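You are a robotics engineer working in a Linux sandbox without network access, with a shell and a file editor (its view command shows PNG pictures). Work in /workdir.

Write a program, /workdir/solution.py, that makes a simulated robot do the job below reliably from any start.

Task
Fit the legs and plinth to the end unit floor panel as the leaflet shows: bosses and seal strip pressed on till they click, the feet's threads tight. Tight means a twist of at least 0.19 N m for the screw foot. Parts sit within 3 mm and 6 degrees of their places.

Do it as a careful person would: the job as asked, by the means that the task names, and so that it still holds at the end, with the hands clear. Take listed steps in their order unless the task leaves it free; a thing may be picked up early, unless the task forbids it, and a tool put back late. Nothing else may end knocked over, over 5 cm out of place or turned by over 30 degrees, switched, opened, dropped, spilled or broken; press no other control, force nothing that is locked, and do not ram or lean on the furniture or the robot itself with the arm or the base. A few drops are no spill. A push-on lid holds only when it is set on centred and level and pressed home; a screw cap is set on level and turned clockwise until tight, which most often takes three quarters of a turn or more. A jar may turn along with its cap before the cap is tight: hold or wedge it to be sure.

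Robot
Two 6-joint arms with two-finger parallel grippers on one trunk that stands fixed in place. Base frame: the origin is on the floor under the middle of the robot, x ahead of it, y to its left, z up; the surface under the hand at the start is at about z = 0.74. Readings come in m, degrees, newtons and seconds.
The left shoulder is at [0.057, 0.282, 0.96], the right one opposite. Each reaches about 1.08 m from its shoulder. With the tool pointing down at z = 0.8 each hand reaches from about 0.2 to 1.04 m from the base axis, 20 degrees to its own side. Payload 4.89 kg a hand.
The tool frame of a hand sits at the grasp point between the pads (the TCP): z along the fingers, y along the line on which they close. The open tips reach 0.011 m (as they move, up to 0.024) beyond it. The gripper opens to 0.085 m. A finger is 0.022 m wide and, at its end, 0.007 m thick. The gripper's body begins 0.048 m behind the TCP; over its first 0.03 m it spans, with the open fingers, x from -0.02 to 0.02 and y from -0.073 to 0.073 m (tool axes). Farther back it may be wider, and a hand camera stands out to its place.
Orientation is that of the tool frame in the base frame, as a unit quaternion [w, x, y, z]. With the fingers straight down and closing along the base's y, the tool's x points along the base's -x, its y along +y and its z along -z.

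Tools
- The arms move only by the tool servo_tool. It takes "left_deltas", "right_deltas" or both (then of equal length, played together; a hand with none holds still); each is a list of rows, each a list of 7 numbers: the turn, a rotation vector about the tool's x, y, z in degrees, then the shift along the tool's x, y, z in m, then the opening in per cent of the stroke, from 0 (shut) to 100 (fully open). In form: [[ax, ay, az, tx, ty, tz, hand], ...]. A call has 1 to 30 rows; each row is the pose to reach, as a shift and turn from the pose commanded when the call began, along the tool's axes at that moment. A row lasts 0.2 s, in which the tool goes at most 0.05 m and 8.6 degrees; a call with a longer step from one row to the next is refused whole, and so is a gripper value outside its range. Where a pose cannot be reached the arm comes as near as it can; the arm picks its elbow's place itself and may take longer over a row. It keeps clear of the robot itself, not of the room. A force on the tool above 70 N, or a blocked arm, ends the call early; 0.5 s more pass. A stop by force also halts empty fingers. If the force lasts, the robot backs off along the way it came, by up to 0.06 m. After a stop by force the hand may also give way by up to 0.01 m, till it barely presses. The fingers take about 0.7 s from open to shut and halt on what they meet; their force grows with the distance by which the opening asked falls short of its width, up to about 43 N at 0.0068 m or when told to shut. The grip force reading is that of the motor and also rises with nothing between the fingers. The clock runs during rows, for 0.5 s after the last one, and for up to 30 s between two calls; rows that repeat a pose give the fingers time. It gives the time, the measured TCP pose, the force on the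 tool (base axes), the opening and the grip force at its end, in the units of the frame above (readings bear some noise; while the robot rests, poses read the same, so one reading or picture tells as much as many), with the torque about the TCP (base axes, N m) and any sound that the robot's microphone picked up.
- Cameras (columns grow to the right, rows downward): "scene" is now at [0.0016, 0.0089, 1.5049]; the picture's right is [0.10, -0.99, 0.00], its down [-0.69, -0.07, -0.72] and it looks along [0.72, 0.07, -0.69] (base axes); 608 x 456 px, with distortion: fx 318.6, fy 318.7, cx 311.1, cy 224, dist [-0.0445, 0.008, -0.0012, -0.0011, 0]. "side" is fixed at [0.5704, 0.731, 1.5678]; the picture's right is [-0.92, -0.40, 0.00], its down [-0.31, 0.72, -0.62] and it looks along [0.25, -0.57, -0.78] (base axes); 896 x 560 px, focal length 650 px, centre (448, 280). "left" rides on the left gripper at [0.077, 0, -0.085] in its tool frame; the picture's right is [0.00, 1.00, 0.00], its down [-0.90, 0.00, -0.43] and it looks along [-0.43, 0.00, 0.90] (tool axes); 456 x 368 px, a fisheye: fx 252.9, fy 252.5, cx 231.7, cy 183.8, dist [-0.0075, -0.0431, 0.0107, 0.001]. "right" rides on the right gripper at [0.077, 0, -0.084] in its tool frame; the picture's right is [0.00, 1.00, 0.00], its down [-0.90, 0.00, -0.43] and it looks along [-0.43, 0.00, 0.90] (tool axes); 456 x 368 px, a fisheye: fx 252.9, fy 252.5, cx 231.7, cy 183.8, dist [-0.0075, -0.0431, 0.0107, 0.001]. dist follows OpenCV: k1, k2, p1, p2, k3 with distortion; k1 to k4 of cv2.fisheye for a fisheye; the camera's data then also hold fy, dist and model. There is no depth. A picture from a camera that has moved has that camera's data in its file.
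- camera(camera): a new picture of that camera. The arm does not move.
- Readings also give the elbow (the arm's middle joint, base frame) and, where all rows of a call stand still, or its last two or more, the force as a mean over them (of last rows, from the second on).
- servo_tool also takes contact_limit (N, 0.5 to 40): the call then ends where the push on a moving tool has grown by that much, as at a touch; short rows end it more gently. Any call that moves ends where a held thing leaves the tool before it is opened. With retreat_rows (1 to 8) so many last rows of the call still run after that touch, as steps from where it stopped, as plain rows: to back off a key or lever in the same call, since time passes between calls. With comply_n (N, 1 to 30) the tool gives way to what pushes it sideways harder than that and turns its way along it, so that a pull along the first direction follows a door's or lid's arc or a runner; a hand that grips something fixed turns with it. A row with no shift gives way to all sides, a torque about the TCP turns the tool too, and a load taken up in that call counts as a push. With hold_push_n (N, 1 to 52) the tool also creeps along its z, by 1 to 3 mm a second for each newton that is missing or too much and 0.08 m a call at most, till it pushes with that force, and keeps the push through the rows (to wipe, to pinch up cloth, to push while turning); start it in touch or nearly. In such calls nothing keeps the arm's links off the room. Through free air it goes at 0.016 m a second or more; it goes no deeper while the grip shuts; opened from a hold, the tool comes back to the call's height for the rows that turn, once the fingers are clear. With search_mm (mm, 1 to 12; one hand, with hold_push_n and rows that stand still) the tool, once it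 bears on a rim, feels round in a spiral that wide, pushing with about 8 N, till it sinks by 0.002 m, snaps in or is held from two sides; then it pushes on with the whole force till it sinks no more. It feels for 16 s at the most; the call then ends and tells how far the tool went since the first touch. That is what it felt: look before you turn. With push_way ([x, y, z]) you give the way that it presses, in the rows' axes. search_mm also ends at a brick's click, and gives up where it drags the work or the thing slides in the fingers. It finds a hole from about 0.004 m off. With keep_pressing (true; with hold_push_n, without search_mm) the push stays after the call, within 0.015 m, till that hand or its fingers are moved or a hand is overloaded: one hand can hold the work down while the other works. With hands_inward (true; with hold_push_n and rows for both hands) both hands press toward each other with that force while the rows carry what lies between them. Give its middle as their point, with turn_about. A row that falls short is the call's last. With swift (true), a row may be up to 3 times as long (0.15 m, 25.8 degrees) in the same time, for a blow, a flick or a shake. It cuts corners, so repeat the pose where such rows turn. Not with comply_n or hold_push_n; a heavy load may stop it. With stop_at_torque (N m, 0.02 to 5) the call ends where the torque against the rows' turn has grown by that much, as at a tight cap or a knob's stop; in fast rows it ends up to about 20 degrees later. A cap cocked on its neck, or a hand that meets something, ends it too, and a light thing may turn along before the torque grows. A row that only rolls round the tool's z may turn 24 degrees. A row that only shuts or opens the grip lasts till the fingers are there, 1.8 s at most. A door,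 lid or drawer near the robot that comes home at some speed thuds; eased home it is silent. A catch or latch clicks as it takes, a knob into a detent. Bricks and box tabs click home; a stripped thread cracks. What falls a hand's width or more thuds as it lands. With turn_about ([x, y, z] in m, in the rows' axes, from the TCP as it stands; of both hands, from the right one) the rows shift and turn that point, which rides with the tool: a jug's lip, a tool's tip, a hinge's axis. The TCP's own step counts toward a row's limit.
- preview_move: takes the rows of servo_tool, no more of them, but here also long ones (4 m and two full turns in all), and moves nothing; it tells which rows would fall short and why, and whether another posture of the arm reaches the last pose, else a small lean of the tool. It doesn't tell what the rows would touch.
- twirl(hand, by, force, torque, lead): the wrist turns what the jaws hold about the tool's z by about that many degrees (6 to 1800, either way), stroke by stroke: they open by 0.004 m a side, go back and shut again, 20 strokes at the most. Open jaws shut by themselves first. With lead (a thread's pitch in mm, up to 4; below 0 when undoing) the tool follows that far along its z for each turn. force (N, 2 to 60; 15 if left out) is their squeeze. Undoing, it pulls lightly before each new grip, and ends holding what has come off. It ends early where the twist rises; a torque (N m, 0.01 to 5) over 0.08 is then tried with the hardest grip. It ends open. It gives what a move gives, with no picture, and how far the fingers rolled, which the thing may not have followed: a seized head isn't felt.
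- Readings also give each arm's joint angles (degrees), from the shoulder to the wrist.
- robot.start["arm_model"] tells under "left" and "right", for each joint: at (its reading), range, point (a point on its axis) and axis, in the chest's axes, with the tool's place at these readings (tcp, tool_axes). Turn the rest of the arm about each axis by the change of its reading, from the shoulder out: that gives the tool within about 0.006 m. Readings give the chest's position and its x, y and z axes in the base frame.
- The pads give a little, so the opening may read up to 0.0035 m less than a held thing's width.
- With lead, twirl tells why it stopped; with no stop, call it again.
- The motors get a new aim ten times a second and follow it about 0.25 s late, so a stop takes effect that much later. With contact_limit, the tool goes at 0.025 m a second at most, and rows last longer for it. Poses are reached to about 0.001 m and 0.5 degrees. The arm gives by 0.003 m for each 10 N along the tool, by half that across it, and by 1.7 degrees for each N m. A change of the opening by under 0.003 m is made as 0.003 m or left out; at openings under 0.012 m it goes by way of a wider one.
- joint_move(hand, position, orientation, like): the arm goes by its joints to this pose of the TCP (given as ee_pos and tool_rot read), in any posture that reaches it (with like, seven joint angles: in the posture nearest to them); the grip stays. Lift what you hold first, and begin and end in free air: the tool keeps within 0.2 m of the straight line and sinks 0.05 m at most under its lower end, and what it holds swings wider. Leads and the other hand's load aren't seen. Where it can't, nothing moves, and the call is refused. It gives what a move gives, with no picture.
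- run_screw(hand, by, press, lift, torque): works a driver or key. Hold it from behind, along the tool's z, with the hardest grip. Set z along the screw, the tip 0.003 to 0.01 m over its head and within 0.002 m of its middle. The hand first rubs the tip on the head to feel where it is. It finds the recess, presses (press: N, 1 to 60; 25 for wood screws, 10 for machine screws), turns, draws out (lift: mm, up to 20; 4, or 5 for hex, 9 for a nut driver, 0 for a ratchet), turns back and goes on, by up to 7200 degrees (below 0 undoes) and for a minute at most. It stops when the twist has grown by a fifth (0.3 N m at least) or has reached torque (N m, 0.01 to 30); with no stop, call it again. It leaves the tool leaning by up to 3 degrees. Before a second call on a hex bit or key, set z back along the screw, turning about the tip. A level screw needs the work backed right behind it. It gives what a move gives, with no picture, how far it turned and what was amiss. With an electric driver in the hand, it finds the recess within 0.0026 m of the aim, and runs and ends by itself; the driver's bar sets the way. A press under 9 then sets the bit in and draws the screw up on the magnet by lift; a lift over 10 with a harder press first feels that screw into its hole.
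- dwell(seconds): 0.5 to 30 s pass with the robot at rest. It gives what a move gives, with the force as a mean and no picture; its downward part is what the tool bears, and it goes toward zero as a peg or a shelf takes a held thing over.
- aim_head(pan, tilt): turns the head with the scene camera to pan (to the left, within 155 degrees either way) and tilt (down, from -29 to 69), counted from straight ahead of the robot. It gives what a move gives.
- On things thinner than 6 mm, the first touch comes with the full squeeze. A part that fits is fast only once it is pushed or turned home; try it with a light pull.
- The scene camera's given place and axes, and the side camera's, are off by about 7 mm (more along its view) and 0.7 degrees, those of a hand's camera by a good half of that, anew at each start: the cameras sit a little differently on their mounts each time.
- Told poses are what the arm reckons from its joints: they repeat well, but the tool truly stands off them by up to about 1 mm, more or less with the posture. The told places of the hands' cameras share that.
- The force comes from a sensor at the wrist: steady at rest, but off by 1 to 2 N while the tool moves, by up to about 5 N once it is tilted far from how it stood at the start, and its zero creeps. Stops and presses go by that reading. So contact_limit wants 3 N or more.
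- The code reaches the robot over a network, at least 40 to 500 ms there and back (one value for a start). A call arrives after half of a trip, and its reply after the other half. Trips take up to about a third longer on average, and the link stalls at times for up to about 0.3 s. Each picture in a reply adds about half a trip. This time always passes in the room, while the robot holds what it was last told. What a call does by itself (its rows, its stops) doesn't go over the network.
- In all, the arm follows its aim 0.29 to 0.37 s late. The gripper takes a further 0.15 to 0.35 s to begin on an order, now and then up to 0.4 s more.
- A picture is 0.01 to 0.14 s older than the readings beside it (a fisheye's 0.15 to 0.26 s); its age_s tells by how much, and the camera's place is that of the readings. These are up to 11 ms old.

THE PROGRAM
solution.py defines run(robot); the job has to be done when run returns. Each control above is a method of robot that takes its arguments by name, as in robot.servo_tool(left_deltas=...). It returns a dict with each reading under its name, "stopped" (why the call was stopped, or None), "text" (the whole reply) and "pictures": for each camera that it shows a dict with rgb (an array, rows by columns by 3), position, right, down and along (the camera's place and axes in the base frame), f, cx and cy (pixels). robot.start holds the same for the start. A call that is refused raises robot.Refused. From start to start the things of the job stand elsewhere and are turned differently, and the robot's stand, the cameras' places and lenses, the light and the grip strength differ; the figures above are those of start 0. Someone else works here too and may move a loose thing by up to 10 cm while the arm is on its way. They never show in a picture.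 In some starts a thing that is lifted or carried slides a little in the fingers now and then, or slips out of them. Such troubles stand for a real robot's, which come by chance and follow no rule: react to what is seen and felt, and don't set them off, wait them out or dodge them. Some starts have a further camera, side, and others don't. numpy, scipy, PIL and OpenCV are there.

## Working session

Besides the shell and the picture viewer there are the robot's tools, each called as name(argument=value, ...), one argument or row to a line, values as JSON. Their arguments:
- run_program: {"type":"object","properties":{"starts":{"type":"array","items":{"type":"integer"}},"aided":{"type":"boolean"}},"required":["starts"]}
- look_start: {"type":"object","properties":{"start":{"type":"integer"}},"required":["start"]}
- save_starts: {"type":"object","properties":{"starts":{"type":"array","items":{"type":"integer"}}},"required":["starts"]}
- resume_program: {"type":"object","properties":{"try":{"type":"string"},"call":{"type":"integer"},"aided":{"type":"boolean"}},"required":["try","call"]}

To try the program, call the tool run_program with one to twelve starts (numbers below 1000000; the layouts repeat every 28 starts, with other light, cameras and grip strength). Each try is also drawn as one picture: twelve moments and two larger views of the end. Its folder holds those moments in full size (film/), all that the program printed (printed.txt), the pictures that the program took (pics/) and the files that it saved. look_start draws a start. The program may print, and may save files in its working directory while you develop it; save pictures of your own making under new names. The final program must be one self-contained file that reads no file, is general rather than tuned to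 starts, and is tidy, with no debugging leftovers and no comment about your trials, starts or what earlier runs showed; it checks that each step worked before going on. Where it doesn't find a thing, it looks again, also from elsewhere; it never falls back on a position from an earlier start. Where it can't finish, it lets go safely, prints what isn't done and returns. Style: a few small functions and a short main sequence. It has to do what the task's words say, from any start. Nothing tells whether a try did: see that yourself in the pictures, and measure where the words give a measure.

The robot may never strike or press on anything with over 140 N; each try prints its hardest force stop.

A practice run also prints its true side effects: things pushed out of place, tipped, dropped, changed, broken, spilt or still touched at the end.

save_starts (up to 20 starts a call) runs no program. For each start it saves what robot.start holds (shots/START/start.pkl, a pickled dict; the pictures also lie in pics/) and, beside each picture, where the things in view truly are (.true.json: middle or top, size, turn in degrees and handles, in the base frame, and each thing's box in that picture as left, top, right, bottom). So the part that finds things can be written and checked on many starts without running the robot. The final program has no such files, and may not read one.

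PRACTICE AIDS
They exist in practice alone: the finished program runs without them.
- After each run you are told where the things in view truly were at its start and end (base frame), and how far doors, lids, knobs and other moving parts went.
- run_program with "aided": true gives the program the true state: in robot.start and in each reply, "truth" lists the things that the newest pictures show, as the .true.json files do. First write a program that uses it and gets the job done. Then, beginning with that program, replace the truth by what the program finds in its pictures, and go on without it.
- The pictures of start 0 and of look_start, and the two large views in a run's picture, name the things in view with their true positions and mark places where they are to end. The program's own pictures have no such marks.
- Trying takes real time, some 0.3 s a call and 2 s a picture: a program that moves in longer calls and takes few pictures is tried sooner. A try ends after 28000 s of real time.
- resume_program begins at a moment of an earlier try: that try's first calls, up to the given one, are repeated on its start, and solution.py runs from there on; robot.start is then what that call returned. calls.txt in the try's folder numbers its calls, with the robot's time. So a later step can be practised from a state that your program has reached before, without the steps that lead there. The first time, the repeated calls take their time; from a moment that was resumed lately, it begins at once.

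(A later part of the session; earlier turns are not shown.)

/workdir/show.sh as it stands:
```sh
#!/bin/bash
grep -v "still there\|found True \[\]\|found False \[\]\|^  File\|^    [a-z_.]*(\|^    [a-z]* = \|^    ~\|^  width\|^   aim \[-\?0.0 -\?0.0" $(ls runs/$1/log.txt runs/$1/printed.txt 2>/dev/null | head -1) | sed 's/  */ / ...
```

run_program(
  starts=[338,339,341,342,344,345,349,353,355,358,359,363],
  aided=true,
)

```text
start 338: the program ran to its end; ended at 1452 s after 640 calls; force stops 0; side effects: none; picture: runs/038_start338/film.png
truly, at the start (base frame, m): end unit floor panel middle [0.8, -0.05, 0.749], turned -90.0 degrees; leg tube middle [0.756, 0.322, 0.805], turned 170.0 degrees; leg tube middle [0.887, 0.33, 0.805], turned -22.0 degrees; leg tube middle [0.631, 0.221, 0.805], turned 46.0 degrees; leg tube middle [0.745, 0.13, 0.805], turned -175.0 degrees; plinth peg ring middle [0.655, -0.253, 0.755], turned 61.0 degrees; plinth peg ring middle [0.719, -0.435, 0.755], turned 92.0 degrees; notched plinth board middle [0.975, -0.15, 0.816], turned -90.0 degrees; plinth vent grille middle [0.969, 0.069, 0.765], turned -110.0 degrees; leg boss middle [0.854, 0.267, 0.768], turned -90.0 degrees; screw foot middle [0.965, -0.407, 0.761], turned 86.0 degrees; leg boss middle [0.854, 0.183, 0.768], turned -90.0 degrees; screw foot middle [0.814, -0.454, 0.761], turned -128.0 degrees; leg boss middle [0.936, 0.267, 0.768], turned -90.0 degrees; screw foot middle [0.906, -0.313, 0.761], turned -90.0 degrees; leg boss middle [0.936, 0.183, 0.768], turned -90.0 degrees
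truly, at the end (base frame, m): end unit floor panel middle [0.8, -0.05, 0.749], turned -90.0 degrees; leg tube middle [0.738, 0.054, 0.828], turned -135.0 degrees; leg tube middle [0.738, -0.155, 0.828], turned -69.0 degrees; leg tube middle [0.833, 0.055, 0.828], turned 43.0 degrees; leg tube middle [0.834, -0.155, 0.828], turned 176.0 degrees; plinth peg ring middle [0.846, -0.155, 0.806], turned -90.0 degrees; plinth peg ring middle [0.845, 0.055, 0.806], turned -91.0 degrees; notched plinth board middle [0.881, -0.049, 0.828], turned -90.0 degrees; plinth vent grille middle [0.888, -0.049, 0.873], turned -89.0 degrees; leg boss middle [0.738, -0.155, 0.769], turned -54.0 degrees; screw foot middle [0.965, -0.407, 0.761], turned 86.0 degrees; leg boss middle [0.833, 0.055, 0.769], turned -115.0 degrees; screw foot middle [0.833, 0.055, 0.893], turned -90.0 degrees; leg boss middle [0.738, 0.055, 0.769], turned -147.0 degrees; screw foot middle [0.934, -0.186, 0.775], turned -2.0 degrees; leg boss middle [0.833, -0.155, 0.769], turned -144.0 degrees
Trouble: the leg boss is not in the fingers
Trouble: the leg tube is not in the fingers
Trouble: the peg ring is not in the fingers
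Trouble: the screw foot is not in the fingers
ALL DONE

start 339: the program did not end by itself; ended at 1183 s after 498 calls; force stops 0; side effects: none; picture: runs/038_start339/film.png
truly, at the start (base frame, m): end unit floor panel middle [0.79, 0.081, 0.749], turned -88.0 degrees; leg tube middle [0.758, 0.47, 0.805], turned -61.0 degrees; leg tube middle [0.684, 0.333, 0.805], turned -90.0 degrees; leg tube middle [0.627, 0.295, 0.805], turned 46.0 degrees; leg tube middle [0.766, 0.333, 0.805], turned -90.0 degrees; plinth peg ring middle [0.68, -0.127, 0.755], turned 67.0 degrees; plinth peg ring middle [0.717, -0.255, 0.755], turned 107.0 degrees; notched plinth board middle [0.975, 0.0, 0.816], turned -90.0 degrees; plinth vent grille middle [0.955, 0.242, 0.765], turned 52.0 degrees; leg boss middle [0.854, 0.417, 0.768], turned -90.0 degrees; screw foot middle [0.824, -0.163, 0.761], turned -90.0 degrees; leg boss middle [0.854, 0.333, 0.768], turned -90.0 degrees; screw foot middle [0.824, -0.247, 0.761], turned -90.0 degrees; leg boss middle [0.936, 0.417, 0.768], turned -90.0 degrees; screw foot middle [0.825, -0.333, 0.761], turned -139.0 degrees; leg boss middle [0.936, 0.333, 0.768], turned -90.0 degrees
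truly, at the end (base frame, m): end unit floor panel middle [0.79, 0.081, 0.749], turned -88.0 degrees; leg tube middle [0.732, -0.026, 0.828], turned -123.0 degrees; leg tube middle [0.724, 0.184, 0.828], turned -105.0 degrees; leg tube middle [0.828, -0.023, 0.828], turned 15.0 degrees; leg tube middle [0.819, 0.187, 0.828], turned -109.0 degrees; plinth peg ring middle [0.84, -0.022, 0.806], turned -88.0 degrees; plinth peg ring middle [0.831, 0.188, 0.806], turned -88.0 degrees; notched plinth board middle [0.871, 0.084, 0.828], turned -87.0 degrees; plinth vent grille middle [0.982, 0.19, 0.751], turned 77.0 degrees; leg boss middle [0.725, 0.183, 0.769], turned -118.0 degrees; screw foot middle [0.824, -0.163, 0.761], turned -90.0 degrees; leg boss middle [0.828, -0.023, 0.769], turned -162.0 degrees; screw foot middle [0.824, -0.247, 0.761], turned -90.0 degrees; leg boss middle [0.733, -0.026, 0.769], turned -161.0 degrees; screw foot middle [0.825, -0.333, 0.761], turned -139.0 degrees; leg boss middle [0.82, 0.187, 0.769], turned -83.0 degrees
Trouble: the leg tube is not in the fingers
Trouble: the peg ring is not in the fingers
Trouble: the vent grille is not in the fingers
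Trouble: no vent grille was found that a hand can bring to its place

start 341: the program ran to its end; ended at 2055 s after 849 calls; force stops 0; side effects: none; picture: runs/038_start341/film.png
truly, at the start (base frame, m): end unit floor panel middle [0.789, 0.008, 0.749], turned -92.0 degrees; leg tube middle [0.631, 0.326, 0.805], turned -128.0 degrees; leg tube middle [0.626, 0.26, 0.805], turned -39.0 degrees; leg tube middle [0.761, 0.378, 0.805], turned -16.0 degrees; leg tube middle [0.766, 0.233, 0.805], turned -90.0 degrees; plinth peg ring middle [0.684, -0.203, 0.755], turned 47.0 degrees; plinth peg ring middle [0.673, -0.314, 0.755], turned 119.0 degrees; notched plinth board middle [0.975, -0.1, 0.816], turned -90.0 degrees; plinth vent grille middle [0.98, 0.117, 0.765], turned -97.0 degrees; leg boss middle [0.854, 0.317, 0.768], turned -90.0 degrees; screw foot middle [0.781, -0.202, 0.761], turned 129.0 degrees; leg boss middle [0.854, 0.233, 0.768], turned -90.0 degrees; screw foot middle [0.824, -0.347, 0.761], turned -90.0 degrees; leg boss middle [0.936, 0.317, 0.768], turned -90.0 degrees; screw foot middle [0.889, -0.213, 0.761], turned 96.0 degrees; leg boss middle [0.936, 0.233, 0.768], turned -90.0 degrees
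truly, at the end (base frame, m): end unit floor panel middle [0.788, 0.007, 0.749], turned -92.0 degrees; leg tube middle [0.73, 0.113, 0.828], turned -153.0 degrees; leg tube middle [0.819, -0.099, 0.828], turned -62.0 degrees; leg tube middle [0.724, -0.096, 0.828], turned -136.0 degrees; leg tube middle [0.825, 0.111, 0.828], turned -107.0 degrees; plinth peg ring middle [0.837, 0.111, 0.806], turned -92.0 degrees; plinth peg ring middle [0.831, -0.099, 0.806], turned -92.0 degrees; notched plinth board middle [0.87, 0.005, 0.828], turned -92.0 degrees; plinth vent grille middle [0.92, 0.035, 0.765], turned -106.0 degrees; leg boss middle [0.73, 0.114, 0.769], turned -103.0 degrees; screw foot middle [0.78, -0.203, 0.761], turned 129.0 degrees; leg boss middle [0.825, 0.111, 0.769], turned -143.0 degrees; screw foot middle [0.825, 0.111, 0.893], turned -4.0 degrees; leg boss middle [0.724, -0.096, 0.769], turned -124.0 degrees; screw foot middle [0.929, -0.201, 0.759], turned 116.0 degrees; leg boss middle [0.819, -0.099, 0.769], turned -145.0 degrees
s in the fingers
While putting back: the peg ring cannot be put there as it sits in the fingers
While putting back: the peg ring cannot be put there as it sits in the fingers
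While putting back: the peg ring cannot be put there as it sits in the fingers
While putting back: the peg ring cannot be put there as it sits in the fingers
While putting back: the peg ring cannot be put there as it sits in the fingers
While putting back: the peg ring cannot be put there as it sits in the fingers
While putting back: the peg ring cannot be put there as it sits in the fingers
While putting back: the peg ring cannot be put there as it sits in the fingers
While putting back: the peg ring cannot be put there as it sits in the fingers
While putting back: the peg ring cannot be put there as it sits in the fingers
While putting back: the peg ring cannot be put there as it sits in the fingers
While putting back: the peg ring cannot be put there as it sits in the fingers
While putting back: the peg ring cannot be put there as it sits in the fingers
While putting back: the peg ring cannot be put there as it sits in the fingers
While putting back: the peg ring cannot be put there as it sits in the fingers
While putting back: the peg ring cannot be put there as it sits in the fingers
While putting back: the peg ring cannot be put there as it sits in the fingers
While putting back: the peg ring cannot be put there as it sits in the fingers
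While putting back: the peg ring cannot be put there as it sits in the fingers
While putting back: the peg ring cannot be put there as it sits in the fingers
While putting back: the peg ring cannot be put there as it sits in the fingers
While putting back: the peg ring cannot be put there as it sits in the fingers
While putting back: the peg ring cannot be put there as it sits in the fingers
While putting back: the peg ring cannot be put there as it sits in the fingers
While putting back: the peg ring cannot be put there as it sits in the fingers
While putting back: the peg ring cannot be put there as it sits in the fingers
Trouble: no clear way for the left arm
Trouble: no peg ring was found that a hand can bring to its place
Trouble: the vent grille is not in the fingers
Trouble: no vent grille was found that a hand can bring to its place
Trouble: no vent grille was found that a hand can bring to its place
GAVE UP fit vent grille no vent grille was found that a hand can bring to its place
Trouble: the screw foot is not in the fingers
ALL DONE

start 342: the program ran to its end; ended at 1593 s after 700 calls; force stops 0; side effects: none; picture: runs/038_start342/film.png
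truly, at the start (base frame, m): end unit floor panel middle [0.788, 0.061, 0.749], turned -91.0 degrees; leg tube middle [0.711, 0.427, 0.805], turned -107.0 degrees; leg tube middle [0.613, 0.324, 0.805], turned -145.0 degrees; leg tube middle [0.766, 0.367, 0.805], turned -90.0 degrees; leg tube middle [0.766, 0.283, 0.805], turned -90.0 degrees; plinth peg ring middle [0.679, -0.186, 0.755], turned -166.0 degrees; plinth peg ring middle [0.75, -0.291, 0.755], turned -110.0 degrees; notched plinth board middle [0.975, -0.05, 0.816], turned -90.0 degrees; plinth vent grille middle [0.969, 0.175, 0.765], turned -66.0 degrees; leg boss middle [0.854, 0.367, 0.768], turned -90.0 degrees; screw foot middle [0.889, -0.163, 0.761], turned 134.0 degrees; leg boss middle [0.854, 0.283, 0.768], turned -90.0 degrees; screw foot middle [0.77, -0.167, 0.761], turned -149.0 degrees; leg boss middle [0.936, 0.367, 0.768], turned -90.0 degrees; screw foot middle [0.798, -0.396, 0.761], turned 173.0 degrees; leg boss middle [0.936, 0.283, 0.768], turned -90.0 degrees
truly, at the end (base frame, m): end unit floor panel middle [0.788, 0.061, 0.749], turned -91.0 degrees; leg tube middle [0.725, -0.043, 0.828], turned 136.0 degrees; leg tube middle [0.82, -0.044, 0.828], turned -164.0 degrees; leg tube middle [0.823, 0.167, 0.828], turned -112.0 degrees; leg tube middle [0.727, 0.167, 0.828], turned -110.0 degrees; plinth peg ring middle [0.835, 0.167, 0.806], turned -90.0 degrees; plinth peg ring middle [0.833, -0.045, 0.806], turned -91.0 degrees; notched plinth board middle [0.87, 0.063, 0.828], turned -91.0 degrees; plinth vent grille middle [0.877, 0.063, 0.873], turned -90.0 degrees; leg boss middle [0.725, -0.043, 0.769], turned -164.0 degrees; screw foot middle [0.889, -0.163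, 0.761], turned 134.0 degrees; leg boss middle [0.822, 0.166, 0.769], turned -142.0 degrees; screw foot middle [0.8, -0.004, 0.777], turned -153.0 degrees; leg boss middle [0.727, 0.167, 0.769], turned -119.0 degrees; screw foot middle [0.823, 0.167, 0.893], turned -127.0 degrees; leg boss middle [0.82, -0.044, 0.769], turned -89.0 degrees
re as it sits in the fingers
While putting back: the peg ring cannot be put there as it sits in the fingers
While putting back: the peg ring cannot be put there as it sits in the fingers
While putting back: the peg ring cannot be put there as it sits in the fingers
While putting back: the peg ring cannot be put there as it sits in the fingers
While putting back: the peg ring cannot be put there as it sits in the fingers
While putting back: the peg ring cannot be put there as it sits in the fingers
While putting back: the peg ring cannot be put there as it sits in the fingers
While putting back: the peg ring cannot be put there as it sits in the fingers
While putting back: the peg ring cannot be put there as it sits in the fingers
While putting back: the peg ring cannot be put there as it sits in the fingers
While putting back: the peg ring cannot be put there as it sits in the fingers
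While putting back: the peg ring cannot be put there as it sits in the fingers
While putting back: the peg ring cannot be put there as it sits in the fingers
While putting back: the peg ring cannot be put there as it sits in the fingers
While putting back: the peg ring cannot be put there as it sits in the fingers
While putting back: the peg ring cannot be put there as it sits in the fingers
While putting back: the peg ring cannot be put there as it sits in the fingers
While putting back: the peg ring cannot be put there as it sits in the fingers
While putting back: the peg ring cannot be put there as it sits in the fingers
While putting back: the peg ring cannot be put there as it sits in the fingers
While putting back: the peg ring cannot be put there as it sits in the fingers
While putting back: the peg ring cannot be put there as it sits in the fingers
While putting back: the peg ring cannot be put there as it sits in the fingers
While putting back: the peg ring cannot be put there as it sits in the fingers
While putting back: the peg ring cannot be put there as it sits in the fingers
While putting back: the peg ring cannot be put there as it sits in the fingers
While putting back: the peg ring cannot be put there as it sits in the fingers
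While putting back: the peg ring cannot be put there as it sits in the fingers
While putting back: the peg ring cannot be put there as it sits in the fingers
While putting back: the peg ring cannot be put there as it sits in the fingers
Trouble: the seal strip is not in the fingers
Trouble: the screw foot is not in the fingers
ALL DONE

start 344: the program ran to its end; ended at 1708 s after 723 calls; force stops 0; side effects: none; picture: runs/038_start344/film.png
truly, at the start (base frame, m): end unit floor panel middle [0.809, 0.169, 0.749], turned -93.0 degrees; leg tube middle [0.632, 0.377, 0.805], turned -52.0 degrees; leg tube middle [0.62, 0.478, 0.805], turned -90.0 degrees; leg tube middle [0.995, 0.477, 0.805], turned 81.0 degrees; leg tube middle [0.872, 0.53, 0.805], turned 112.0 degrees; plinth peg ring middle [0.672, -0.045, 0.755], turned -89.0 degrees; plinth peg ring middle [0.634, -0.133, 0.755], turned -176.0 degrees; notched plinth board middle [0.975, 0.05, 0.816], turned -90.0 degrees; plinth vent grille middle [0.966, 0.271, 0.765], turned -90.0 degrees; leg boss middle [0.854, 0.467, 0.768], turned -90.0 degrees; screw foot middle [0.806, -0.052, 0.761], turned -54.0 degrees; leg boss middle [0.854, 0.383, 0.768], turned -90.0 degrees; screw foot middle [0.727, -0.18, 0.761], turned 131.0 degrees; leg boss middle [0.773, 0.376, 0.768], turned -102.0 degrees; screw foot middle [0.906, -0.113, 0.761], turned -90.0 degrees; leg boss middle [0.936, 0.383, 0.768], turned -90.0 degrees
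truly, at the end (base frame, m): end unit floor panel middle [0.808, 0.169, 0.749], turned -93.0 degrees; leg tube middle [0.848, 0.272, 0.828], turned -63.0 degrees; leg tube middle [0.836, 0.063, 0.828], turned -122.0 degrees; leg tube middle [0.741, 0.067, 0.828], turned 57.0 degrees; leg tube middle [0.752, 0.277, 0.828], turned 26.0 degrees; plinth peg ring middle [0.86, 0.271, 0.806], turned -93.0 degrees; plinth peg ring middle [0.918, 0.058, 0.762], turned 179.0 degrees; notched plinth board middle [0.975, 0.05, 0.816], turned -90.0 degrees; plinth vent grille middle [0.744, 0.175, 0.783], turned -68.0 degrees; leg boss middle [0.741, 0.068, 0.769], turned -134.0 degrees; screw foot middle [0.848, 0.272, 0.893], turned -75.0 degrees; leg boss middle [0.848, 0.272, 0.769], turned -126.0 degrees; screw foot middle [0.727, -0.18, 0.761], turned 131.0 degrees; leg boss middle [0.753, 0.277, 0.769], turned -119.0 degrees; screw foot middle [0.906, -0.113, 0.761], turned -90.0 degrees; leg boss middle [0.836, 0.062, 0.769], turned -121.0 degrees
Trouble: the leg tube is not in the fingers
Trouble: the leg tube is not in the fingers
Trouble: the peg ring is not in the fingers
Trouble: the peg ring cannot be put there as it sits in the fingers
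While putting back: the peg ring cannot be put there as it sits in the fingers
While putting back: the peg ring cannot be put there as it sits in the fingers
While putting back: the peg ring cannot be put there as it sits in the fingers
While putting back: the peg ring cannot be put there as it sits in the fingers
While putting back: the peg ring cannot be put there as it sits in the fingers
While putting back: the peg ring cannot be put there as it sits in the fingers
While putting back: the peg ring cannot be put there as it sits in the fingers
While putting back: the peg ring cannot be put there as it sits in the fingers
While putting back: the peg ring cannot be put there as it sits in the fingers
While putting back: the peg ring cannot be put there as it sits in the fingers
While putting back: the peg ring cannot be put there as it sits in the fingers
While putting back: the peg ring cannot be put there as it sits in the fingers
While putting back: the peg ring cannot be put there as it sits in the fingers
While putting back: the peg ring cannot be put there as it sits in the fingers
While putting back: the peg ring cannot be put there as it sits in the fingers
While putting back: the peg ring cannot be put there as it sits in the fingers
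While putting back: the peg ring cannot be put there as it sits in the fingers
While putting back: the peg ring cannot be put there as it sits in the fingers
Trouble: no peg ring was found that a hand can bring to its place
Trouble: no peg ring was found that a hand can bring to its place
GAVE UP fit peg ring 2 no peg ring was found that a hand can bring to its place
Trouble: the screw foot is not in the fingers
ALL DONE

start 345: the program ran to its end; ended at 1445 s after 587 calls; force stops 0; side effects: none; picture: runs/038_start345/film.png
truly, at the start (base frame, m): end unit floor panel middle [0.805, 0.065, 0.749], turned -97.0 degrees; leg tube middle [0.71, 0.422, 0.805], turned -165.0 degrees; leg tube middle [0.684, 0.283, 0.805], turned -90.0 degrees; leg tube middle [0.764, 0.42, 0.805], turned 99.0 degrees; leg tube middle [0.605, 0.336, 0.805], turned 98.0 degrees; plinth peg ring middle [0.634, -0.199, 0.755], turned -35.0 degrees; plinth peg ring middle [0.664, -0.29, 0.755], turned 169.0 degrees; notched plinth board middle [0.975, -0.05, 0.816], turned -90.0 degrees; plinth vent grille middle [0.958, 0.179, 0.765], turned -98.0 degrees; leg boss middle [0.854, 0.367, 0.768], turned -90.0 degrees; screw foot middle [0.771, -0.183, 0.761], turned -154.0 degrees; leg boss middle [0.854, 0.283, 0.768], turned -90.0 degrees; screw foot middle [0.756, -0.338, 0.761], turned 45.0 degrees; leg boss middle [0.936, 0.367, 0.768], turned -90.0 degrees; screw foot middle [0.863, -0.163, 0.761], turned 75.0 degrees; leg boss middle [0.936, 0.283, 0.768], turned -90.0 degrees
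truly, at the end (base frame, m): end unit floor panel middle [0.805, 0.065, 0.749], turned -97.0 degrees; leg tube middle [0.731, -0.032, 0.828], turned 97.0 degrees; leg tube middle [0.826, -0.044, 0.828], turned -108.0 degrees; leg tube middle [0.756, 0.176, 0.828], turned 42.0 degrees; leg tube middle [0.851, 0.165, 0.828], turned 86.0 degrees; plinth peg ring middle [0.863, 0.164, 0.806], turned -96.0 degrees; plinth peg ring middle [0.838, -0.046, 0.806], turned -97.0 degrees; notched plinth board middle [0.887, 0.055, 0.828], turned -96.0 degrees; plinth vent grille middle [0.894, 0.054, 0.873], turned -96.0 degrees; leg boss middle [0.756, 0.176, 0.769], turned -136.0 degrees; screw foot middle [0.851, 0.165, 0.893], turned -55.0 degrees; leg boss middle [0.851, 0.165, 0.769], turned -129.0 degrees; screw foot middle [0.756, -0.338, 0.761], turned 45.0 degrees; leg boss middle [0.826, -0.043, 0.769], turned -133.0 degrees; screw foot middle [0.863, -0.163, 0.761], turned 75.0 degrees; leg boss middle [0.732, -0.032, 0.769], turned -101.0 degrees
Trouble: the leg boss is not in the fingers
Trouble: the peg ring is not in the fingers
Trouble: the seal strip is not in the fingers
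Trouble: the screw foot is not in the fingers
ALL DONE

start 349: the program ran to its end; ended at 1841 s after 731 calls; force stops 0; side effects: none; picture: runs/038_start349/film.png
truly, at the start (base frame, m): end unit floor panel middle [0.796, 0.113, 0.749], turned -92.0 degrees; leg tube middle [0.631, 0.345, 0.805], turned 80.0 degrees; leg tube middle [0.788, 0.473, 0.805], turned 90.0 degrees; leg tube middle [0.766, 0.417, 0.805], turned -90.0 degrees; leg tube middle [0.657, 0.473, 0.805], turned 146.0 degrees; plinth peg ring middle [0.762, -0.123, 0.755], turned 13.0 degrees; plinth peg ring middle [0.637, -0.106, 0.755], turned 142.0 degrees; notched plinth board middle [0.975, 0.0, 0.816], turned -90.0 degrees; plinth vent grille middle [0.991, 0.237, 0.765], turned -84.0 degrees; leg boss middle [0.854, 0.417, 0.768], turned -90.0 degrees; screw foot middle [0.899, -0.096, 0.761], turned 78.0 degrees; leg boss middle [0.854, 0.333, 0.768], turned -90.0 degrees; screw foot middle [0.762, -0.295, 0.761], turned -67.0 degrees; leg boss middle [0.936, 0.417, 0.768], turned -90.0 degrees; screw foot middle [0.663, -0.216, 0.761], turned -61.0 degrees; leg boss middle [0.936, 0.333, 0.768], turned -90.0 degrees
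truly, at the end (base frame, m): end unit floor panel middle [0.795, 0.113, 0.749], turned -92.0 degrees; leg tube middle [0.832, 0.217, 0.828], turned 68.0 degrees; leg tube middle [0.729, 0.01, 0.828], turned 138.0 degrees; leg tube middle [0.825, 0.006, 0.828], turned -137.0 degrees; leg tube middle [0.737, 0.22, 0.828], turned 73.0 degrees; plinth peg ring middle [0.844, 0.216, 0.806], turned -92.0 degrees; plinth peg ring middle [0.837, 0.006, 0.806], turned -91.0 degrees; notched plinth board middle [0.877, 0.109, 0.828], turned -92.0 degrees; plinth vent grille middle [0.885, 0.108, 0.873], turned -92.0 degrees; leg boss middle [0.73, 0.01, 0.769], turned 93.0 degrees; screw foot middle [0.899, -0.096, 0.761], turned 78.0 degrees; leg boss middle [0.832, 0.217, 0.769], turned -91.0 degrees; screw foot middle [0.762, -0.295, 0.761], turned -67.0 degrees; leg boss middle [0.737, 0.22, 0.769], turned -98.0 degrees; screw foot middle [0.832, 0.217, 0.893], turned 169.0 degrees; leg boss middle [0.825, 0.007, 0.769], turned -149.0 degrees
Trouble: the leg boss is not in the fingers
Trouble: the left arm was stopped: stopped in row 8 (left hand): the held thing left the tool; the commanded pose is now the measured one
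Trouble: the peg ring is not in the fingers
Trouble: the vent grille is not in the fingers
Trouble: the screw foot is not in the fingers
ALL DONE

start 353: the program ran to its end; ended at 2233 s after 958 calls; force stops 0; side effects: none; picture: runs/038_start353/film.png
truly, at the start (base frame, m): end unit floor panel middle [0.801, 0.015, 0.749], turned -88.0 degrees; leg tube middle [0.734, 0.376, 0.805], turned -113.0 degrees; leg tube middle [0.642, 0.369, 0.805], turned 50.0 degrees; leg tube middle [0.631, 0.266, 0.805], turned -63.0 degrees; leg tube middle [0.766, 0.233, 0.805], turned -90.0 degrees; plinth peg ring middle [0.72, -0.246, 0.755], turned 94.0 degrees; plinth peg ring middle [0.647, -0.329, 0.755], turned -12.0 degrees; notched plinth board middle [0.975, -0.1, 0.816], turned -90.0 degrees; plinth vent grille middle [0.992, 0.139, 0.765], turned -77.0 degrees; leg boss middle [0.854, 0.317, 0.768], turned -90.0 degrees; screw foot middle [0.878, -0.212, 0.761], turned -69.0 degrees; leg boss middle [0.854, 0.233, 0.768], turned -90.0 degrees; screw foot middle [0.812, -0.411, 0.761], turned -1.0 degrees; leg boss middle [0.936, 0.317, 0.768], turned -90.0 degrees; screw foot middle [0.73, -0.357, 0.761], turned 110.0 degrees; leg boss middle [0.936, 0.233, 0.768], turned -90.0 degrees
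truly, at the end (base frame, m): end unit floor panel middle [0.801, 0.013, 0.749], turned -89.0 degrees; leg tube middle [0.737, 0.116, 0.828], turned 158.0 degrees; leg tube middle [0.836, -0.092, 0.828], turned 10.0 degrees; leg tube middle [0.943, 0.017, 0.756], turned 174.0 degrees; leg tube middle [0.832, 0.118, 0.828], turned -98.0 degrees; plinth peg ring middle [0.844, 0.118, 0.806], turned -89.0 degrees; plinth peg ring middle [0.848, -0.091, 0.806], turned -89.0 degrees; notched plinth board middle [0.882, 0.015, 0.828], turned -89.0 degrees; plinth vent grille middle [0.89, 0.016, 0.873], turned -89.0 degrees; leg boss middle [0.832, 0.119, 0.769], turned -100.0 degrees; screw foot middle [0.832, 0.118, 0.893], turned -20.0 degrees; leg boss middle [0.742, -0.093, 0.769], turned -85.0 degrees; screw foot middle [0.812, -0.411, 0.761], turned -1.0 degrees; leg boss middle [0.737, 0.116, 0.769], turned -116.0 degrees; screw foot middle [0.73, -0.357, 0.761], turned 110.0 degrees; leg boss middle [0.837, -0.091, 0.769], turned -101.0 degrees
Trouble: the leg tube is not in the fingers
Trouble: the left arm was stopped: stopped in row 8 (left hand): the held thing left the tool; the commanded pose is now the measured one
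Trouble: the left arm was stopped: None
While putting back: the left arm was stopped: None
Trouble: no leg tube was found that a hand can bring to its place
Trouble: no leg tube was found that a hand can bring to its place
GAVE UP fit leg tube 4 no leg tube was found that a hand can bring to its place
Trouble: the peg ring is not where it was
Trouble: the peg ring cannot be put there as it sits in the fingers
Trouble: the peg ring is not in the fingers
Trouble: the seal strip is not in the fingers
Trouble: the screw foot is not in the fingers
ALL DONE

start 355: the program ran to its end; ended at 1723 s after 852 calls; force stops 0; side effects: none; picture: runs/038_start355/film.png
truly, at the start (base frame, m): end unit floor panel middle [0.798, 0.157, 0.749], turned -91.0 degrees; leg tube middle [0.632, 0.412, 0.805], turned 67.0 degrees; leg tube middle [0.684, 0.383, 0.805], turned -90.0 degrees; leg tube middle [0.769, 0.52, 0.805], turned -6.0 degrees; leg tube middle [0.691, 0.524, 0.805], turned 13.0 degrees; plinth peg ring middle [0.735, -0.086, 0.755], turned 17.0 degrees; plinth peg ring middle [0.632, -0.225, 0.755], turned 64.0 degrees; notched plinth board middle [0.975, 0.05, 0.816], turned -90.0 degrees; plinth vent grille middle [0.979, 0.274, 0.765], turned -80.0 degrees; leg boss middle [0.854, 0.467, 0.768], turned -90.0 degrees; screw foot middle [0.824, -0.113, 0.761], turned -90.0 degrees; leg boss middle [0.854, 0.383, 0.768], turned -90.0 degrees; screw foot middle [0.751, -0.24, 0.761], turned -34.0 degrees; leg boss middle [0.936, 0.467, 0.768], turned -90.0 degrees; screw foot middle [0.906, -0.113, 0.761], turned -90.0 degrees; leg boss middle [0.936, 0.383, 0.768], turned -90.0 degrees
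truly, at the end (base frame, m): end unit floor panel middle [0.798, 0.157, 0.749], turned -91.0 degrees; leg tube middle [0.834, 0.262, 0.828], turned 52.0 degrees; leg tube middle [0.83, 0.051, 0.828], turned -110.0 degrees; leg tube middle [0.734, 0.053, 0.828], turned -95.0 degrees; leg tube middle [0.739, 0.263, 0.828], turned -64.0 degrees; plinth peg ring middle [0.846, 0.261, 0.806], turned -91.0 degrees; plinth peg ring middle [0.842, 0.051, 0.806], turned -92.0 degrees; notched plinth board middle [0.88, 0.158, 0.828], turned -91.0 degrees; plinth vent grille middle [0.888, 0.158, 0.873], turned -91.0 degrees; leg boss middle [0.735, 0.053, 0.769], turned -89.0 degrees; screw foot middle [0.834, 0.262, 0.893], turned -61.0 degrees; leg boss middle [0.834, 0.261, 0.769], turned -90.0 degrees; screw foot middle [0.751, -0.24, 0.761], turned -34.0 degrees; leg boss middle [0.739, 0.263, 0.769], turned -109.0 degrees; screw foot middle [0.906, -0.113, 0.761], turned -90.0 degrees; leg boss middle [0.83, 0.051, 0.769], turned -88.0 degrees
Trouble: the leg boss is not in the fingers
Trouble: the peg ring is not in the fingers
Trouble: the vent grille is not in the fingers
Trouble: the screw foot is not in the fingers
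Trouble: the screw foot does not go in
While putting back: the screw foot cannot be put there as it sits in the fingers
ALL DONE

start 358: the program ran to its end; ended at 1678 s after 758 calls; force stops 0; side effects: none; picture: runs/038_start358/film.png
truly, at the start (base frame, m): end unit floor panel middle [0.835, 0.077, 0.749], turned 89.0 degrees; leg tube middle [0.786, 0.42, 0.805], turned -8.0 degrees; leg tube middle [0.684, 0.283, 0.805], turned -90.0 degrees; leg tube middle [0.627, 0.388, 0.805], turned 154.0 degrees; leg tube middle [0.625, 0.309, 0.805], turned -70.0 degrees; plinth peg ring middle [0.666, -0.169, 0.755], turned -90.0 degrees; plinth peg ring middle [0.68, -0.246, 0.755], turned -93.0 degrees; notched plinth board middle [0.975, -0.05, 0.816], turned -90.0 degrees; plinth vent grille middle [0.97, 0.169, 0.765], turned 91.0 degrees; leg boss middle [0.854, 0.367, 0.768], turned -90.0 degrees; screw foot middle [0.858, -0.13, 0.761], turned -32.0 degrees; leg boss middle [0.854, 0.283, 0.768], turned -90.0 degrees; screw foot middle [0.824, -0.37, 0.761], turned -35.0 degrees; leg boss middle [0.936, 0.367, 0.768], turned -90.0 degrees; screw foot middle [0.906, -0.213, 0.761], turned -90.0 degrees; leg boss middle [0.936, 0.283, 0.768], turned -90.0 degrees
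truly, at the end (base frame, m): end unit floor panel middle [0.834, 0.077, 0.749], turned 89.0 degrees; leg tube middle [0.897, 0.18, 0.828], turned -80.0 degrees; leg tube middle [0.799, -0.028, 0.828], turned -113.0 degrees; leg tube middle [0.802, 0.182, 0.828], turned 116.0 degrees; leg tube middle [0.894, -0.029, 0.828], turned -86.0 degrees; plinth peg ring middle [0.79, 0.182, 0.806], turned 89.0 degrees; plinth peg ring middle [0.787, -0.027, 0.806], turned 89.0 degrees; notched plinth board middle [0.752, 0.078, 0.828], turned 89.0 degrees; plinth vent grille middle [0.978, 0.145, 0.751], turned 111.0 degrees; leg boss middle [0.802, 0.182, 0.769], turned -94.0 degrees; screw foot middle [0.799, -0.028, 0.893], turned -14.0 degrees; leg boss middle [0.799, -0.028, 0.769], turned -105.0 degrees; screw foot middle [0.824, -0.37, 0.761], turned -35.0 degrees; leg boss middle [0.894, -0.029, 0.769], turned -121.0 degrees; screw foot middle [0.742, -0.143, 0.761], turned 43.0 degrees; leg boss middle [0.897, 0.181, 0.769], turned -78.0 degrees
Trouble: the peg ring is not in the fingers
Trouble: the vent grille is not in the fingers
Trouble: no vent grille was found that a hand can bring to its place
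Trouble: no vent grille was found that a hand can bring to its place
GAVE UP fit vent grille no vent grille was found that a hand can bring to its place
Trouble: the seal strip is not in the fingers
Trouble: no seal strip was found that a hand can bring to its place
Trouble: no seal strip was found that a hand can bring to its place
GAVE UP fit seal strip no seal strip was found that a hand can bring to its place
Trouble: the screw foot is not in the fingers
ALL DONE

start 359: the program ran to its end; ended at 1935 s after 764 calls; force stops 0; side effects: none; picture: runs/038_start359/film.png
truly, at the start (base frame, m): end unit floor panel middle [0.793, 0.053, 0.749], turned -91.0 degrees; leg tube middle [0.647, 0.425, 0.805], turned -95.0 degrees; leg tube middle [0.629, 0.277, 0.805], turned 75.0 degrees; leg tube middle [0.766, 0.367, 0.805], turned -90.0 degrees; leg tube middle [0.631, 0.374, 0.805], turned -93.0 degrees; plinth peg ring middle [0.702, -0.169, 0.755], turned 69.0 degrees; plinth peg ring middle [0.853, -0.382, 0.755], turned 180.0 degrees; notched plinth board middle [0.975, -0.05, 0.816], turned -90.0 degrees; plinth vent grille middle [0.931, -0.096, 0.765], turned -94.0 degrees; leg boss middle [0.854, 0.367, 0.768], turned -90.0 degrees; screw foot middle [0.789, -0.16, 0.761], turned -98.0 degrees; leg boss middle [0.854, 0.283, 0.768], turned -90.0 degrees; screw foot middle [0.764, -0.33, 0.761], turned 94.0 degrees; leg boss middle [0.936, 0.367, 0.768], turned -90.0 degrees; screw foot middle [0.906, -0.213, 0.761], turned -90.0 degrees; leg boss middle [0.936, 0.283, 0.768], turned -90.0 degrees
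truly, at the end (base frame, m): end unit floor panel middle [0.792, 0.053, 0.749], turned -91.0 degrees; leg tube middle [0.729, -0.05, 0.828], turned -145.0 degrees; leg tube middle [0.824, -0.053, 0.828], turned 31.0 degrees; leg tube middle [0.828, 0.157, 0.828], turned -120.0 degrees; leg tube middle [0.733, 0.159, 0.828], turned -154.0 degrees; plinth peg ring middle [0.841, 0.157, 0.806], turned -91.0 degrees; plinth peg ring middle [0.836, -0.053, 0.806], turned -91.0 degrees; notched plinth board middle [0.874, 0.054, 0.828], turned -91.0 degrees; plinth vent grille middle [0.921, -0.121, 0.751], turned -84.0 degrees; leg boss middle [0.729, -0.051, 0.769], turned -163.0 degrees; screw foot middle [0.828, 0.157, 0.893], turned -11.0 degrees; leg boss middle [0.828, 0.158, 0.769], turned -119.0 degrees; screw foot middle [0.764, -0.33, 0.761], turned 94.0 degrees; leg boss middle [0.733, 0.159, 0.769], turned -116.0 degrees; screw foot middle [0.906, -0.213, 0.761], turned -90.0 degrees; leg boss middle [0.824, -0.052, 0.769], turned -142.0 degrees
Trouble: the leg tube is not in the fingers
Trouble: the peg ring is not in the fingers
Trouble: the vent grille is not in the fingers
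Trouble: no clear way for the right arm
Trouble: no clear way for the right arm
Trouble: no clear way for the right arm
GAVE UP fit vent grille no clear way for the right arm
Trouble: the screw foot is not in the fingers
ALL DONE

start 363: the program ran to its end; ended at 1905 s after 772 calls; force stops 0; side effects: none; picture: runs/038_start363/film.png
truly, at the start (base frame, m): end unit floor panel middle [0.796, 0.07, 0.749], turned -90.0 degrees; leg tube middle [0.701, 0.431, 0.805], turned -96.0 degrees; leg tube middle [0.629, 0.36, 0.805], turned 167.0 degrees; leg tube middle [0.766, 0.367, 0.805], turned -90.0 degrees; leg tube middle [0.766, 0.283, 0.805], turned -90.0 degrees; plinth peg ring middle [0.694, -0.202, 0.755], turned 88.0 degrees; plinth peg ring middle [0.628, -0.297, 0.755], turned 54.0 degrees; notched plinth board middle [0.975, -0.05, 0.816], turned -90.0 degrees; plinth vent grille middle [0.953, 0.18, 0.765], turned -71.0 degrees; leg boss middle [0.854, 0.367, 0.768], turned -90.0 degrees; screw foot middle [0.824, -0.213, 0.761], turned -90.0 degrees; leg boss middle [0.854, 0.283, 0.768], turned -90.0 degrees; screw foot middle [0.797, -0.362, 0.761], turned 93.0 degrees; leg boss middle [0.936, 0.367, 0.768], turned -90.0 degrees; screw foot middle [0.908, -0.155, 0.761], turned -31.0 degrees; leg boss middle [0.936, 0.283, 0.768], turned -90.0 degrees
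truly, at the end (base frame, m): end unit floor panel middle [0.796, 0.07, 0.749], turned -90.0 degrees; leg tube middle [0.591, 0.804, 0.215], turned -162.0 degrees; leg tube middle [0.734, 0.175, 0.828], turned 139.0 degrees; leg tube middle [0.829, -0.035, 0.828], turned -121.0 degrees; leg tube middle [0.829, 0.175, 0.828], turned -106.0 degrees; plinth peg ring middle [0.841, 0.176, 0.806], turned -86.0 degrees; plinth peg ring middle [0.841, -0.036, 0.806], turned -90.0 degrees; notched plinth board middle [0.975, -0.05, 0.816], turned -90.0 degrees; plinth vent grille middle [0.732, 0.072, 0.783], turned -65.0 degrees; leg boss middle [0.734, -0.035, 0.769], turned -163.0 degrees; screw foot middle [0.829, 0.175, 0.893], turned -105.0 degrees; leg boss middle [0.829, 0.175, 0.769], turned -147.0 degrees; screw foot middle [0.797, -0.362, 0.761], turned 93.0 degrees; leg boss middle [0.734, 0.175, 0.769], turned -111.0 degrees; screw foot middle [0.908, -0.155, 0.761], turned -31.0 degrees; leg boss middle [0.829, -0.035, 0.769], turned -142.0 degrees
here as it sits in the fingers
While putting back: the peg ring cannot be put there as it sits in the fingers
While putting back: the peg ring cannot be put there as it sits in the fingers
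While putting back: the peg ring cannot be put there as it sits in the fingers
While putting back: the peg ring cannot be put there as it sits in the fingers
While putting back: the peg ring cannot be put there as it sits in the fingers
While putting back: the peg ring cannot be put there as it sits in the fingers
While putting back: the peg ring cannot be put there as it sits in the fingers
While putting back: the peg ring cannot be put there as it sits in the fingers
While putting back: the peg ring cannot be put there as it sits in the fingers
While putting back: the peg ring cannot be put there as it sits in the fingers
While putting back: the peg ring cannot be put there as it sits in the fingers
While putting back: the peg ring cannot be put there as it sits in the fingers
While putting back: the peg ring cannot be put there as it sits in the fingers
While putting back: the peg ring cannot be put there as it sits in the fingers
While putting back: the peg ring cannot be put there as it sits in the fingers
While putting back: the peg ring cannot be put there as it sits in the fingers
While putting back: the peg ring cannot be put there as it sits in the fingers
While putting back: the peg ring cannot be put there as it sits in the fingers
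While putting back: the peg ring cannot be put there as it sits in the fingers
While putting back: the peg ring cannot be put there as it sits in the fingers
While putting back: the peg ring cannot be put there as it sits in the fingers
While putting back: the peg ring cannot be put there as it sits in the fingers
While putting back: the peg ring cannot be put there as it sits in the fingers
While putting back: the peg ring cannot be put there as it sits in the fingers
While putting back: the peg ring cannot be put there as it sits in the fingers
While putting back: the peg ring cannot be put there as it sits in the fingers
While putting back: the peg ring cannot be put there as it sits in the fingers
While putting back: the peg ring cannot be put there as it sits in the fingers
While putting back: the peg ring cannot be put there as it sits in the fingers
While putting back: the peg ring cannot be put there as it sits in the fingers
Trouble: the screw foot is not in the fingers
Trouble: the screw foot is not where it was
ALL DONE
```

```bash
cd /workdir && cp final_B.py solution.py && cat runs/038_start339/printed.txt | tail -5; ./show.sh 038_start339 150 | tail -12; echo; grep -h "searched" runs/038_*/log.txt | awk '{print $5}' | sort -n | tr '\n' ' '; echo; ls -l --time-style=full-iso runs/038_*/log.txt runs/038_start339/ | awk '{print $7,$9}' | cut -c1-8,19- | tail -22 | tr '\n' ' '; for s in 341 342 344 363; do echo "=== $s"; ./show.sh 038_start$s 150 | grep -A60 "DROP peg ring" | grep -v "lies\|racks\|panel still\|While putting\|aim\|touch\|#.*TOUCH" | head -16; done
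```

```text
Trouble: the leg tube is not in the fingers
Trouble: the peg ring is not in the fingers
Trouble: the vent grille is not in the fingers
Trouble: no vent grille was found that a hand can bring to its place
 lies vent grille 0.87 0.83 [979.8 192.1 752.2] 90 88
 astray vent grille 0.87 [958.2 197.3 751.1] 90
 searched 12 views in 43 s; call 449; doubtful 1; lacking []
 check vent grille | true [-0.5 -1.5 -0.1] yaw 45 tilt 90/89
 lies vent grille 0.84 0.78 [979.8 191.5 751.6] 90 88
 lies vent grille 0.84 0.78 [979.8 191.6 751.7] 90 88
 lies vent grille 0.47 0.48 [1030.5 11.3 766.8] 0 2
 astray vent grille 0.84 [958.3 196.7 751.1] 90
 searched 15 views in 169 s; call 459; doubtful 1; lacking []
 check vent grille | true [-0.6 -0.9 -0.1] yaw -86 tilt 90/90
== saved surveyed step 14 call 459 t 1080.2
Trouble: no vent grille was found that a hand can bring to its place

26 28 29 32 41 43 43 43 46 48 48 49 50 50 52 52 53 53 53 53 54 55 55 56 57 57 58 58 59 61 61 61 62 62 62 62 63 63 64 64 64 65 65 65 65 65 65 65 66 66 67 67 68 68 69 69 69 70 72 72 74 75 76 79 79 80 80 80 80 80 87 88 90 92 94 98 98 98 99 100 102 106 107 107 111 112 119 121 123 124 124 125 126 127 129 132 135 148 155 159 166 169 172 174 178 191 201 207 210 214 223 230 231 241 243 247 248 260 269 303 358 402 
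08:49:16 solution.py 09:01:18 state_117.pkl 09:02:23 state_139.pkl 09:03:38 state_162.pkl 09:04:44 state_184.pkl 09:12:37 state_246.pkl 09:15:12 state_279.pkl 09:16:34 state_300.pkl 09:23:37 state_352.pkl 09:26:03 state_376.pkl 08:56:52 state_39.pkl 09:28:21 state_396.pkl 09:48:26 state_459.pkl 08:58:17 state_60.pkl 08:59:16 state_79.pkl 09:00:16 state_98.pkl 09:06:59 survey_236.pkl 09:11:09 survey_246.pkl 09:19:37 survey_352.pkl 09:31:07 survey_449.pkl 09:35:34 survey_459.pkl 09:56:25 survey_498.pkl === 341
DROP peg ring from [682.2 -307.2 835.4] row 3 45
 #295 622s servo_tool {} heard: thud
Trouble: the peg ring is not in the fingers
 astray peg ring 0.92 [702.1 -324.2 760.7] 89
 searched 12 views in 65 s; call 338; doubtful 1; lacking []
 check peg ring | true [-0.2 -1.6 -0.9] yaw -89 tilt 90/89
 astray peg ring 0.91 [701.8 -324.5 760.7] 89
 searched 15 views in 75 s; call 347; doubtful 1; lacking []
 check peg ring | true [ 0. -1.2 -0.9] yaw -89 tilt 90/89
== saved surveyed step 11 call 347 t 751.1
k37 reach peg ring right cost 0.6 lean 19 score 0.63 moved [-0.9 -0.3 0 0 0 -1.1] at [700.9 -324.9 760.7] | true [ 1.2 -1. -0.8] yaw -88 tilt 90/89
 k38 held 0.00 [1.9 -0.8 -5.9 -0.1 5.1 0] | true [-1.2 6.2 -1.7] yaw -5 tilt 27/25 SLID
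Trouble: the peg ring cannot be handed over
 searched 12 views in 174 s; call 437; doubtful 0; lacking ['peg ring']
 truth peg ring [([0.684, -0.203, 0.755], 0), ([0.728, 0.015, 0.774], 90)]
== saved surveyed step 11 call 437 t 923.2
=== 342
DROP peg ring from [749.3 -219.4 827.4] row 6 29
Trouble: the peg ring is not in the fingers
 astray peg ring 0.81 [676.7 -236.0 760.7] 90
 searched 12 views in 127 s; call 357; doubtful 1; lacking []
 check peg ring | true [-1.2 -0.4 -4.7] yaw -89 tilt 90/89
 astray peg ring 0.94 [676.7 -236.0 760.7] 89
 searched 15 views in 94 s; call 366; doubtful 1; lacking []
 check peg ring | true [-1.3 0. -1.1] yaw -89 tilt 90/88
== saved surveyed step 12 call 366 t 820.2
k41 reach peg ring right cost 0.3 lean 18 score 0.65 moved [-0.8 0.6 0 0 0 -0.8] at [675.9 -235.4 760.7] | true [-0.6 -0.7 -1.2] yaw -89 tilt 90/88
 k42 held 0.00 [3.0 -1.0 -8.4 0 6.9 1.1] | true [ 0.7 8.1 -2.5] yaw -5 tilt 27/26 SLID
Trouble: the peg ring cannot be handed over
 astray peg ring 1.02 [681.8 -19.3 758.0] 0
 searched 12 views in 65 s; call 456; doubtful 0; lacking []
 check peg ring | true [-0. -0.1 1. ] yaw 0 tilt 0/0
== saved surveyed step 12 call 456 t 997.0
=== 344
DROP peg ring from [651.4 -99.7 832.1] row 7 51
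 #397 908s servo_tool {} heard: thud
Trouble: the peg ring is not in the fingers
 astray peg ring 1.02 [639.3 -77.5 740.0] 0
 searched 12 views in 62 s; call 440; doubtful 0; lacking []
 check peg ring | true [-0. 1.5 1. ] yaw -0 tilt 0/0
== saved surveyed step 12 call 440 t 985.6
k46 reach peg ring right cost 5.7 lean 40 score 0.76 moved [0.5 0.4 -0.1 0 0 -0.4] at [639.8 -77.1 739.9] | true [-0.5 1.1 1.1] yaw -0 tilt 0/0
 k47 held 0.00 [-0.5 -0.2 0 0.6 1.1 -0.6] | true [-0.1 0.6 1.4] yaw -0 tilt 1/0 
k48 reach peg ring left cost 3.7 lean 44 score 0.79 moved [-1.3 -1.7 0 0 0 -0.2] at [633.5 -80.5 740.0] | true [0.5 2. 1. ] yaw 0 tilt 0/0
 k49 held 0.00 [-1.2 -0.2 0 0.3 1.7 -0.4] | true [0. 1.7 2.1] yaw -0 tilt 1/1 
 k50 assembly 0.80 [1.0 -0.8 0.1 0 0 -0.2] | true [-1.4 2.4 0. ] yaw 0 tilt 0/0
 k51 held 0.00 [5.0 -0.2 1.9 -0.6 -19.0 -0.2] | true [-0.2 1.2 1.2] yaw 0 tilt 23/20 SLID
Trouble: the peg ring cannot be put there as it sits in the fingers
 astray peg ring 0.82 [930.8 42.7 760.7] 90
 searched 12 views in 107 s; call 556; doubtful 1; lacking []
=== 363
DROP peg ring from [705.9 -201.3 770.6] row 2 6
Trouble: the peg ring is not in the fingers
 astray peg ring 0.92 [718.9 -196.6 740.0] 0
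 searched 12 views in 132 s; call 404; doubtful 0; lacking ['leg tube']
 check peg ring | true [-1.5 0.4 1. ] yaw 0 tilt 0/0
 truth leg tube [([0.591, 0.804, 0.215], 90), ([0.734, 0.175, 0.828], 0), ([0.829, -0.034, 0.828], 0), ([0.829, 0.175, 0.828], 0)]
== saved surveyed step 11 call 404 t 956.5
k35 reach peg ring left cost 4.1 lean 40 score 0.77 moved [0.5 2.2 0 0 0 -0.5] at [719.4 -194.3 740.0] | true [-2. -1.9 1. ] yaw 1 tilt 0/0
 k36 held 0.00 [-1.3 0.6 -3.0 -0.5 1.6 -0.2] | true [-0.9 -0.6 0.7] yaw 0 tilt 3/1 SLID
 k37 held 0.00 [0.1 -0.5 0 0.2 -0.2 0.2] | true [-0.8 -0.9 0.8] yaw -0 tilt 1/0 
 k38 assembly 0.88 [-0.1 0.9 0 0 0 0.1] | true [-0.5 -1.5 0.5] yaw -0 tilt 0/0
 k39 held 0.00 [3.3 -0.3 1.0 0.3 -12.5 0.7] | true [-0.3 -0.7 0.6] yaw 0 tilt 14/12 SLID
Trouble: the peg ring cannot be put there as it sits in the fingers
 searched 12 views in 303 s; call 508; doubtful 0; lacking ['peg ring', 'leg tube']
 truth peg ring [([0.841, 0.176, 0.806], 0), ([0.628, -0.297, 0.755], 0)]
 truth leg tube [([0.591, 0.804, 0.215], 90), ([0.734, 0.175, 0.828], 0), ([0.829, -0.034, 0.828], 0), ([0.829, 0.175, 0.828], 0)]
```

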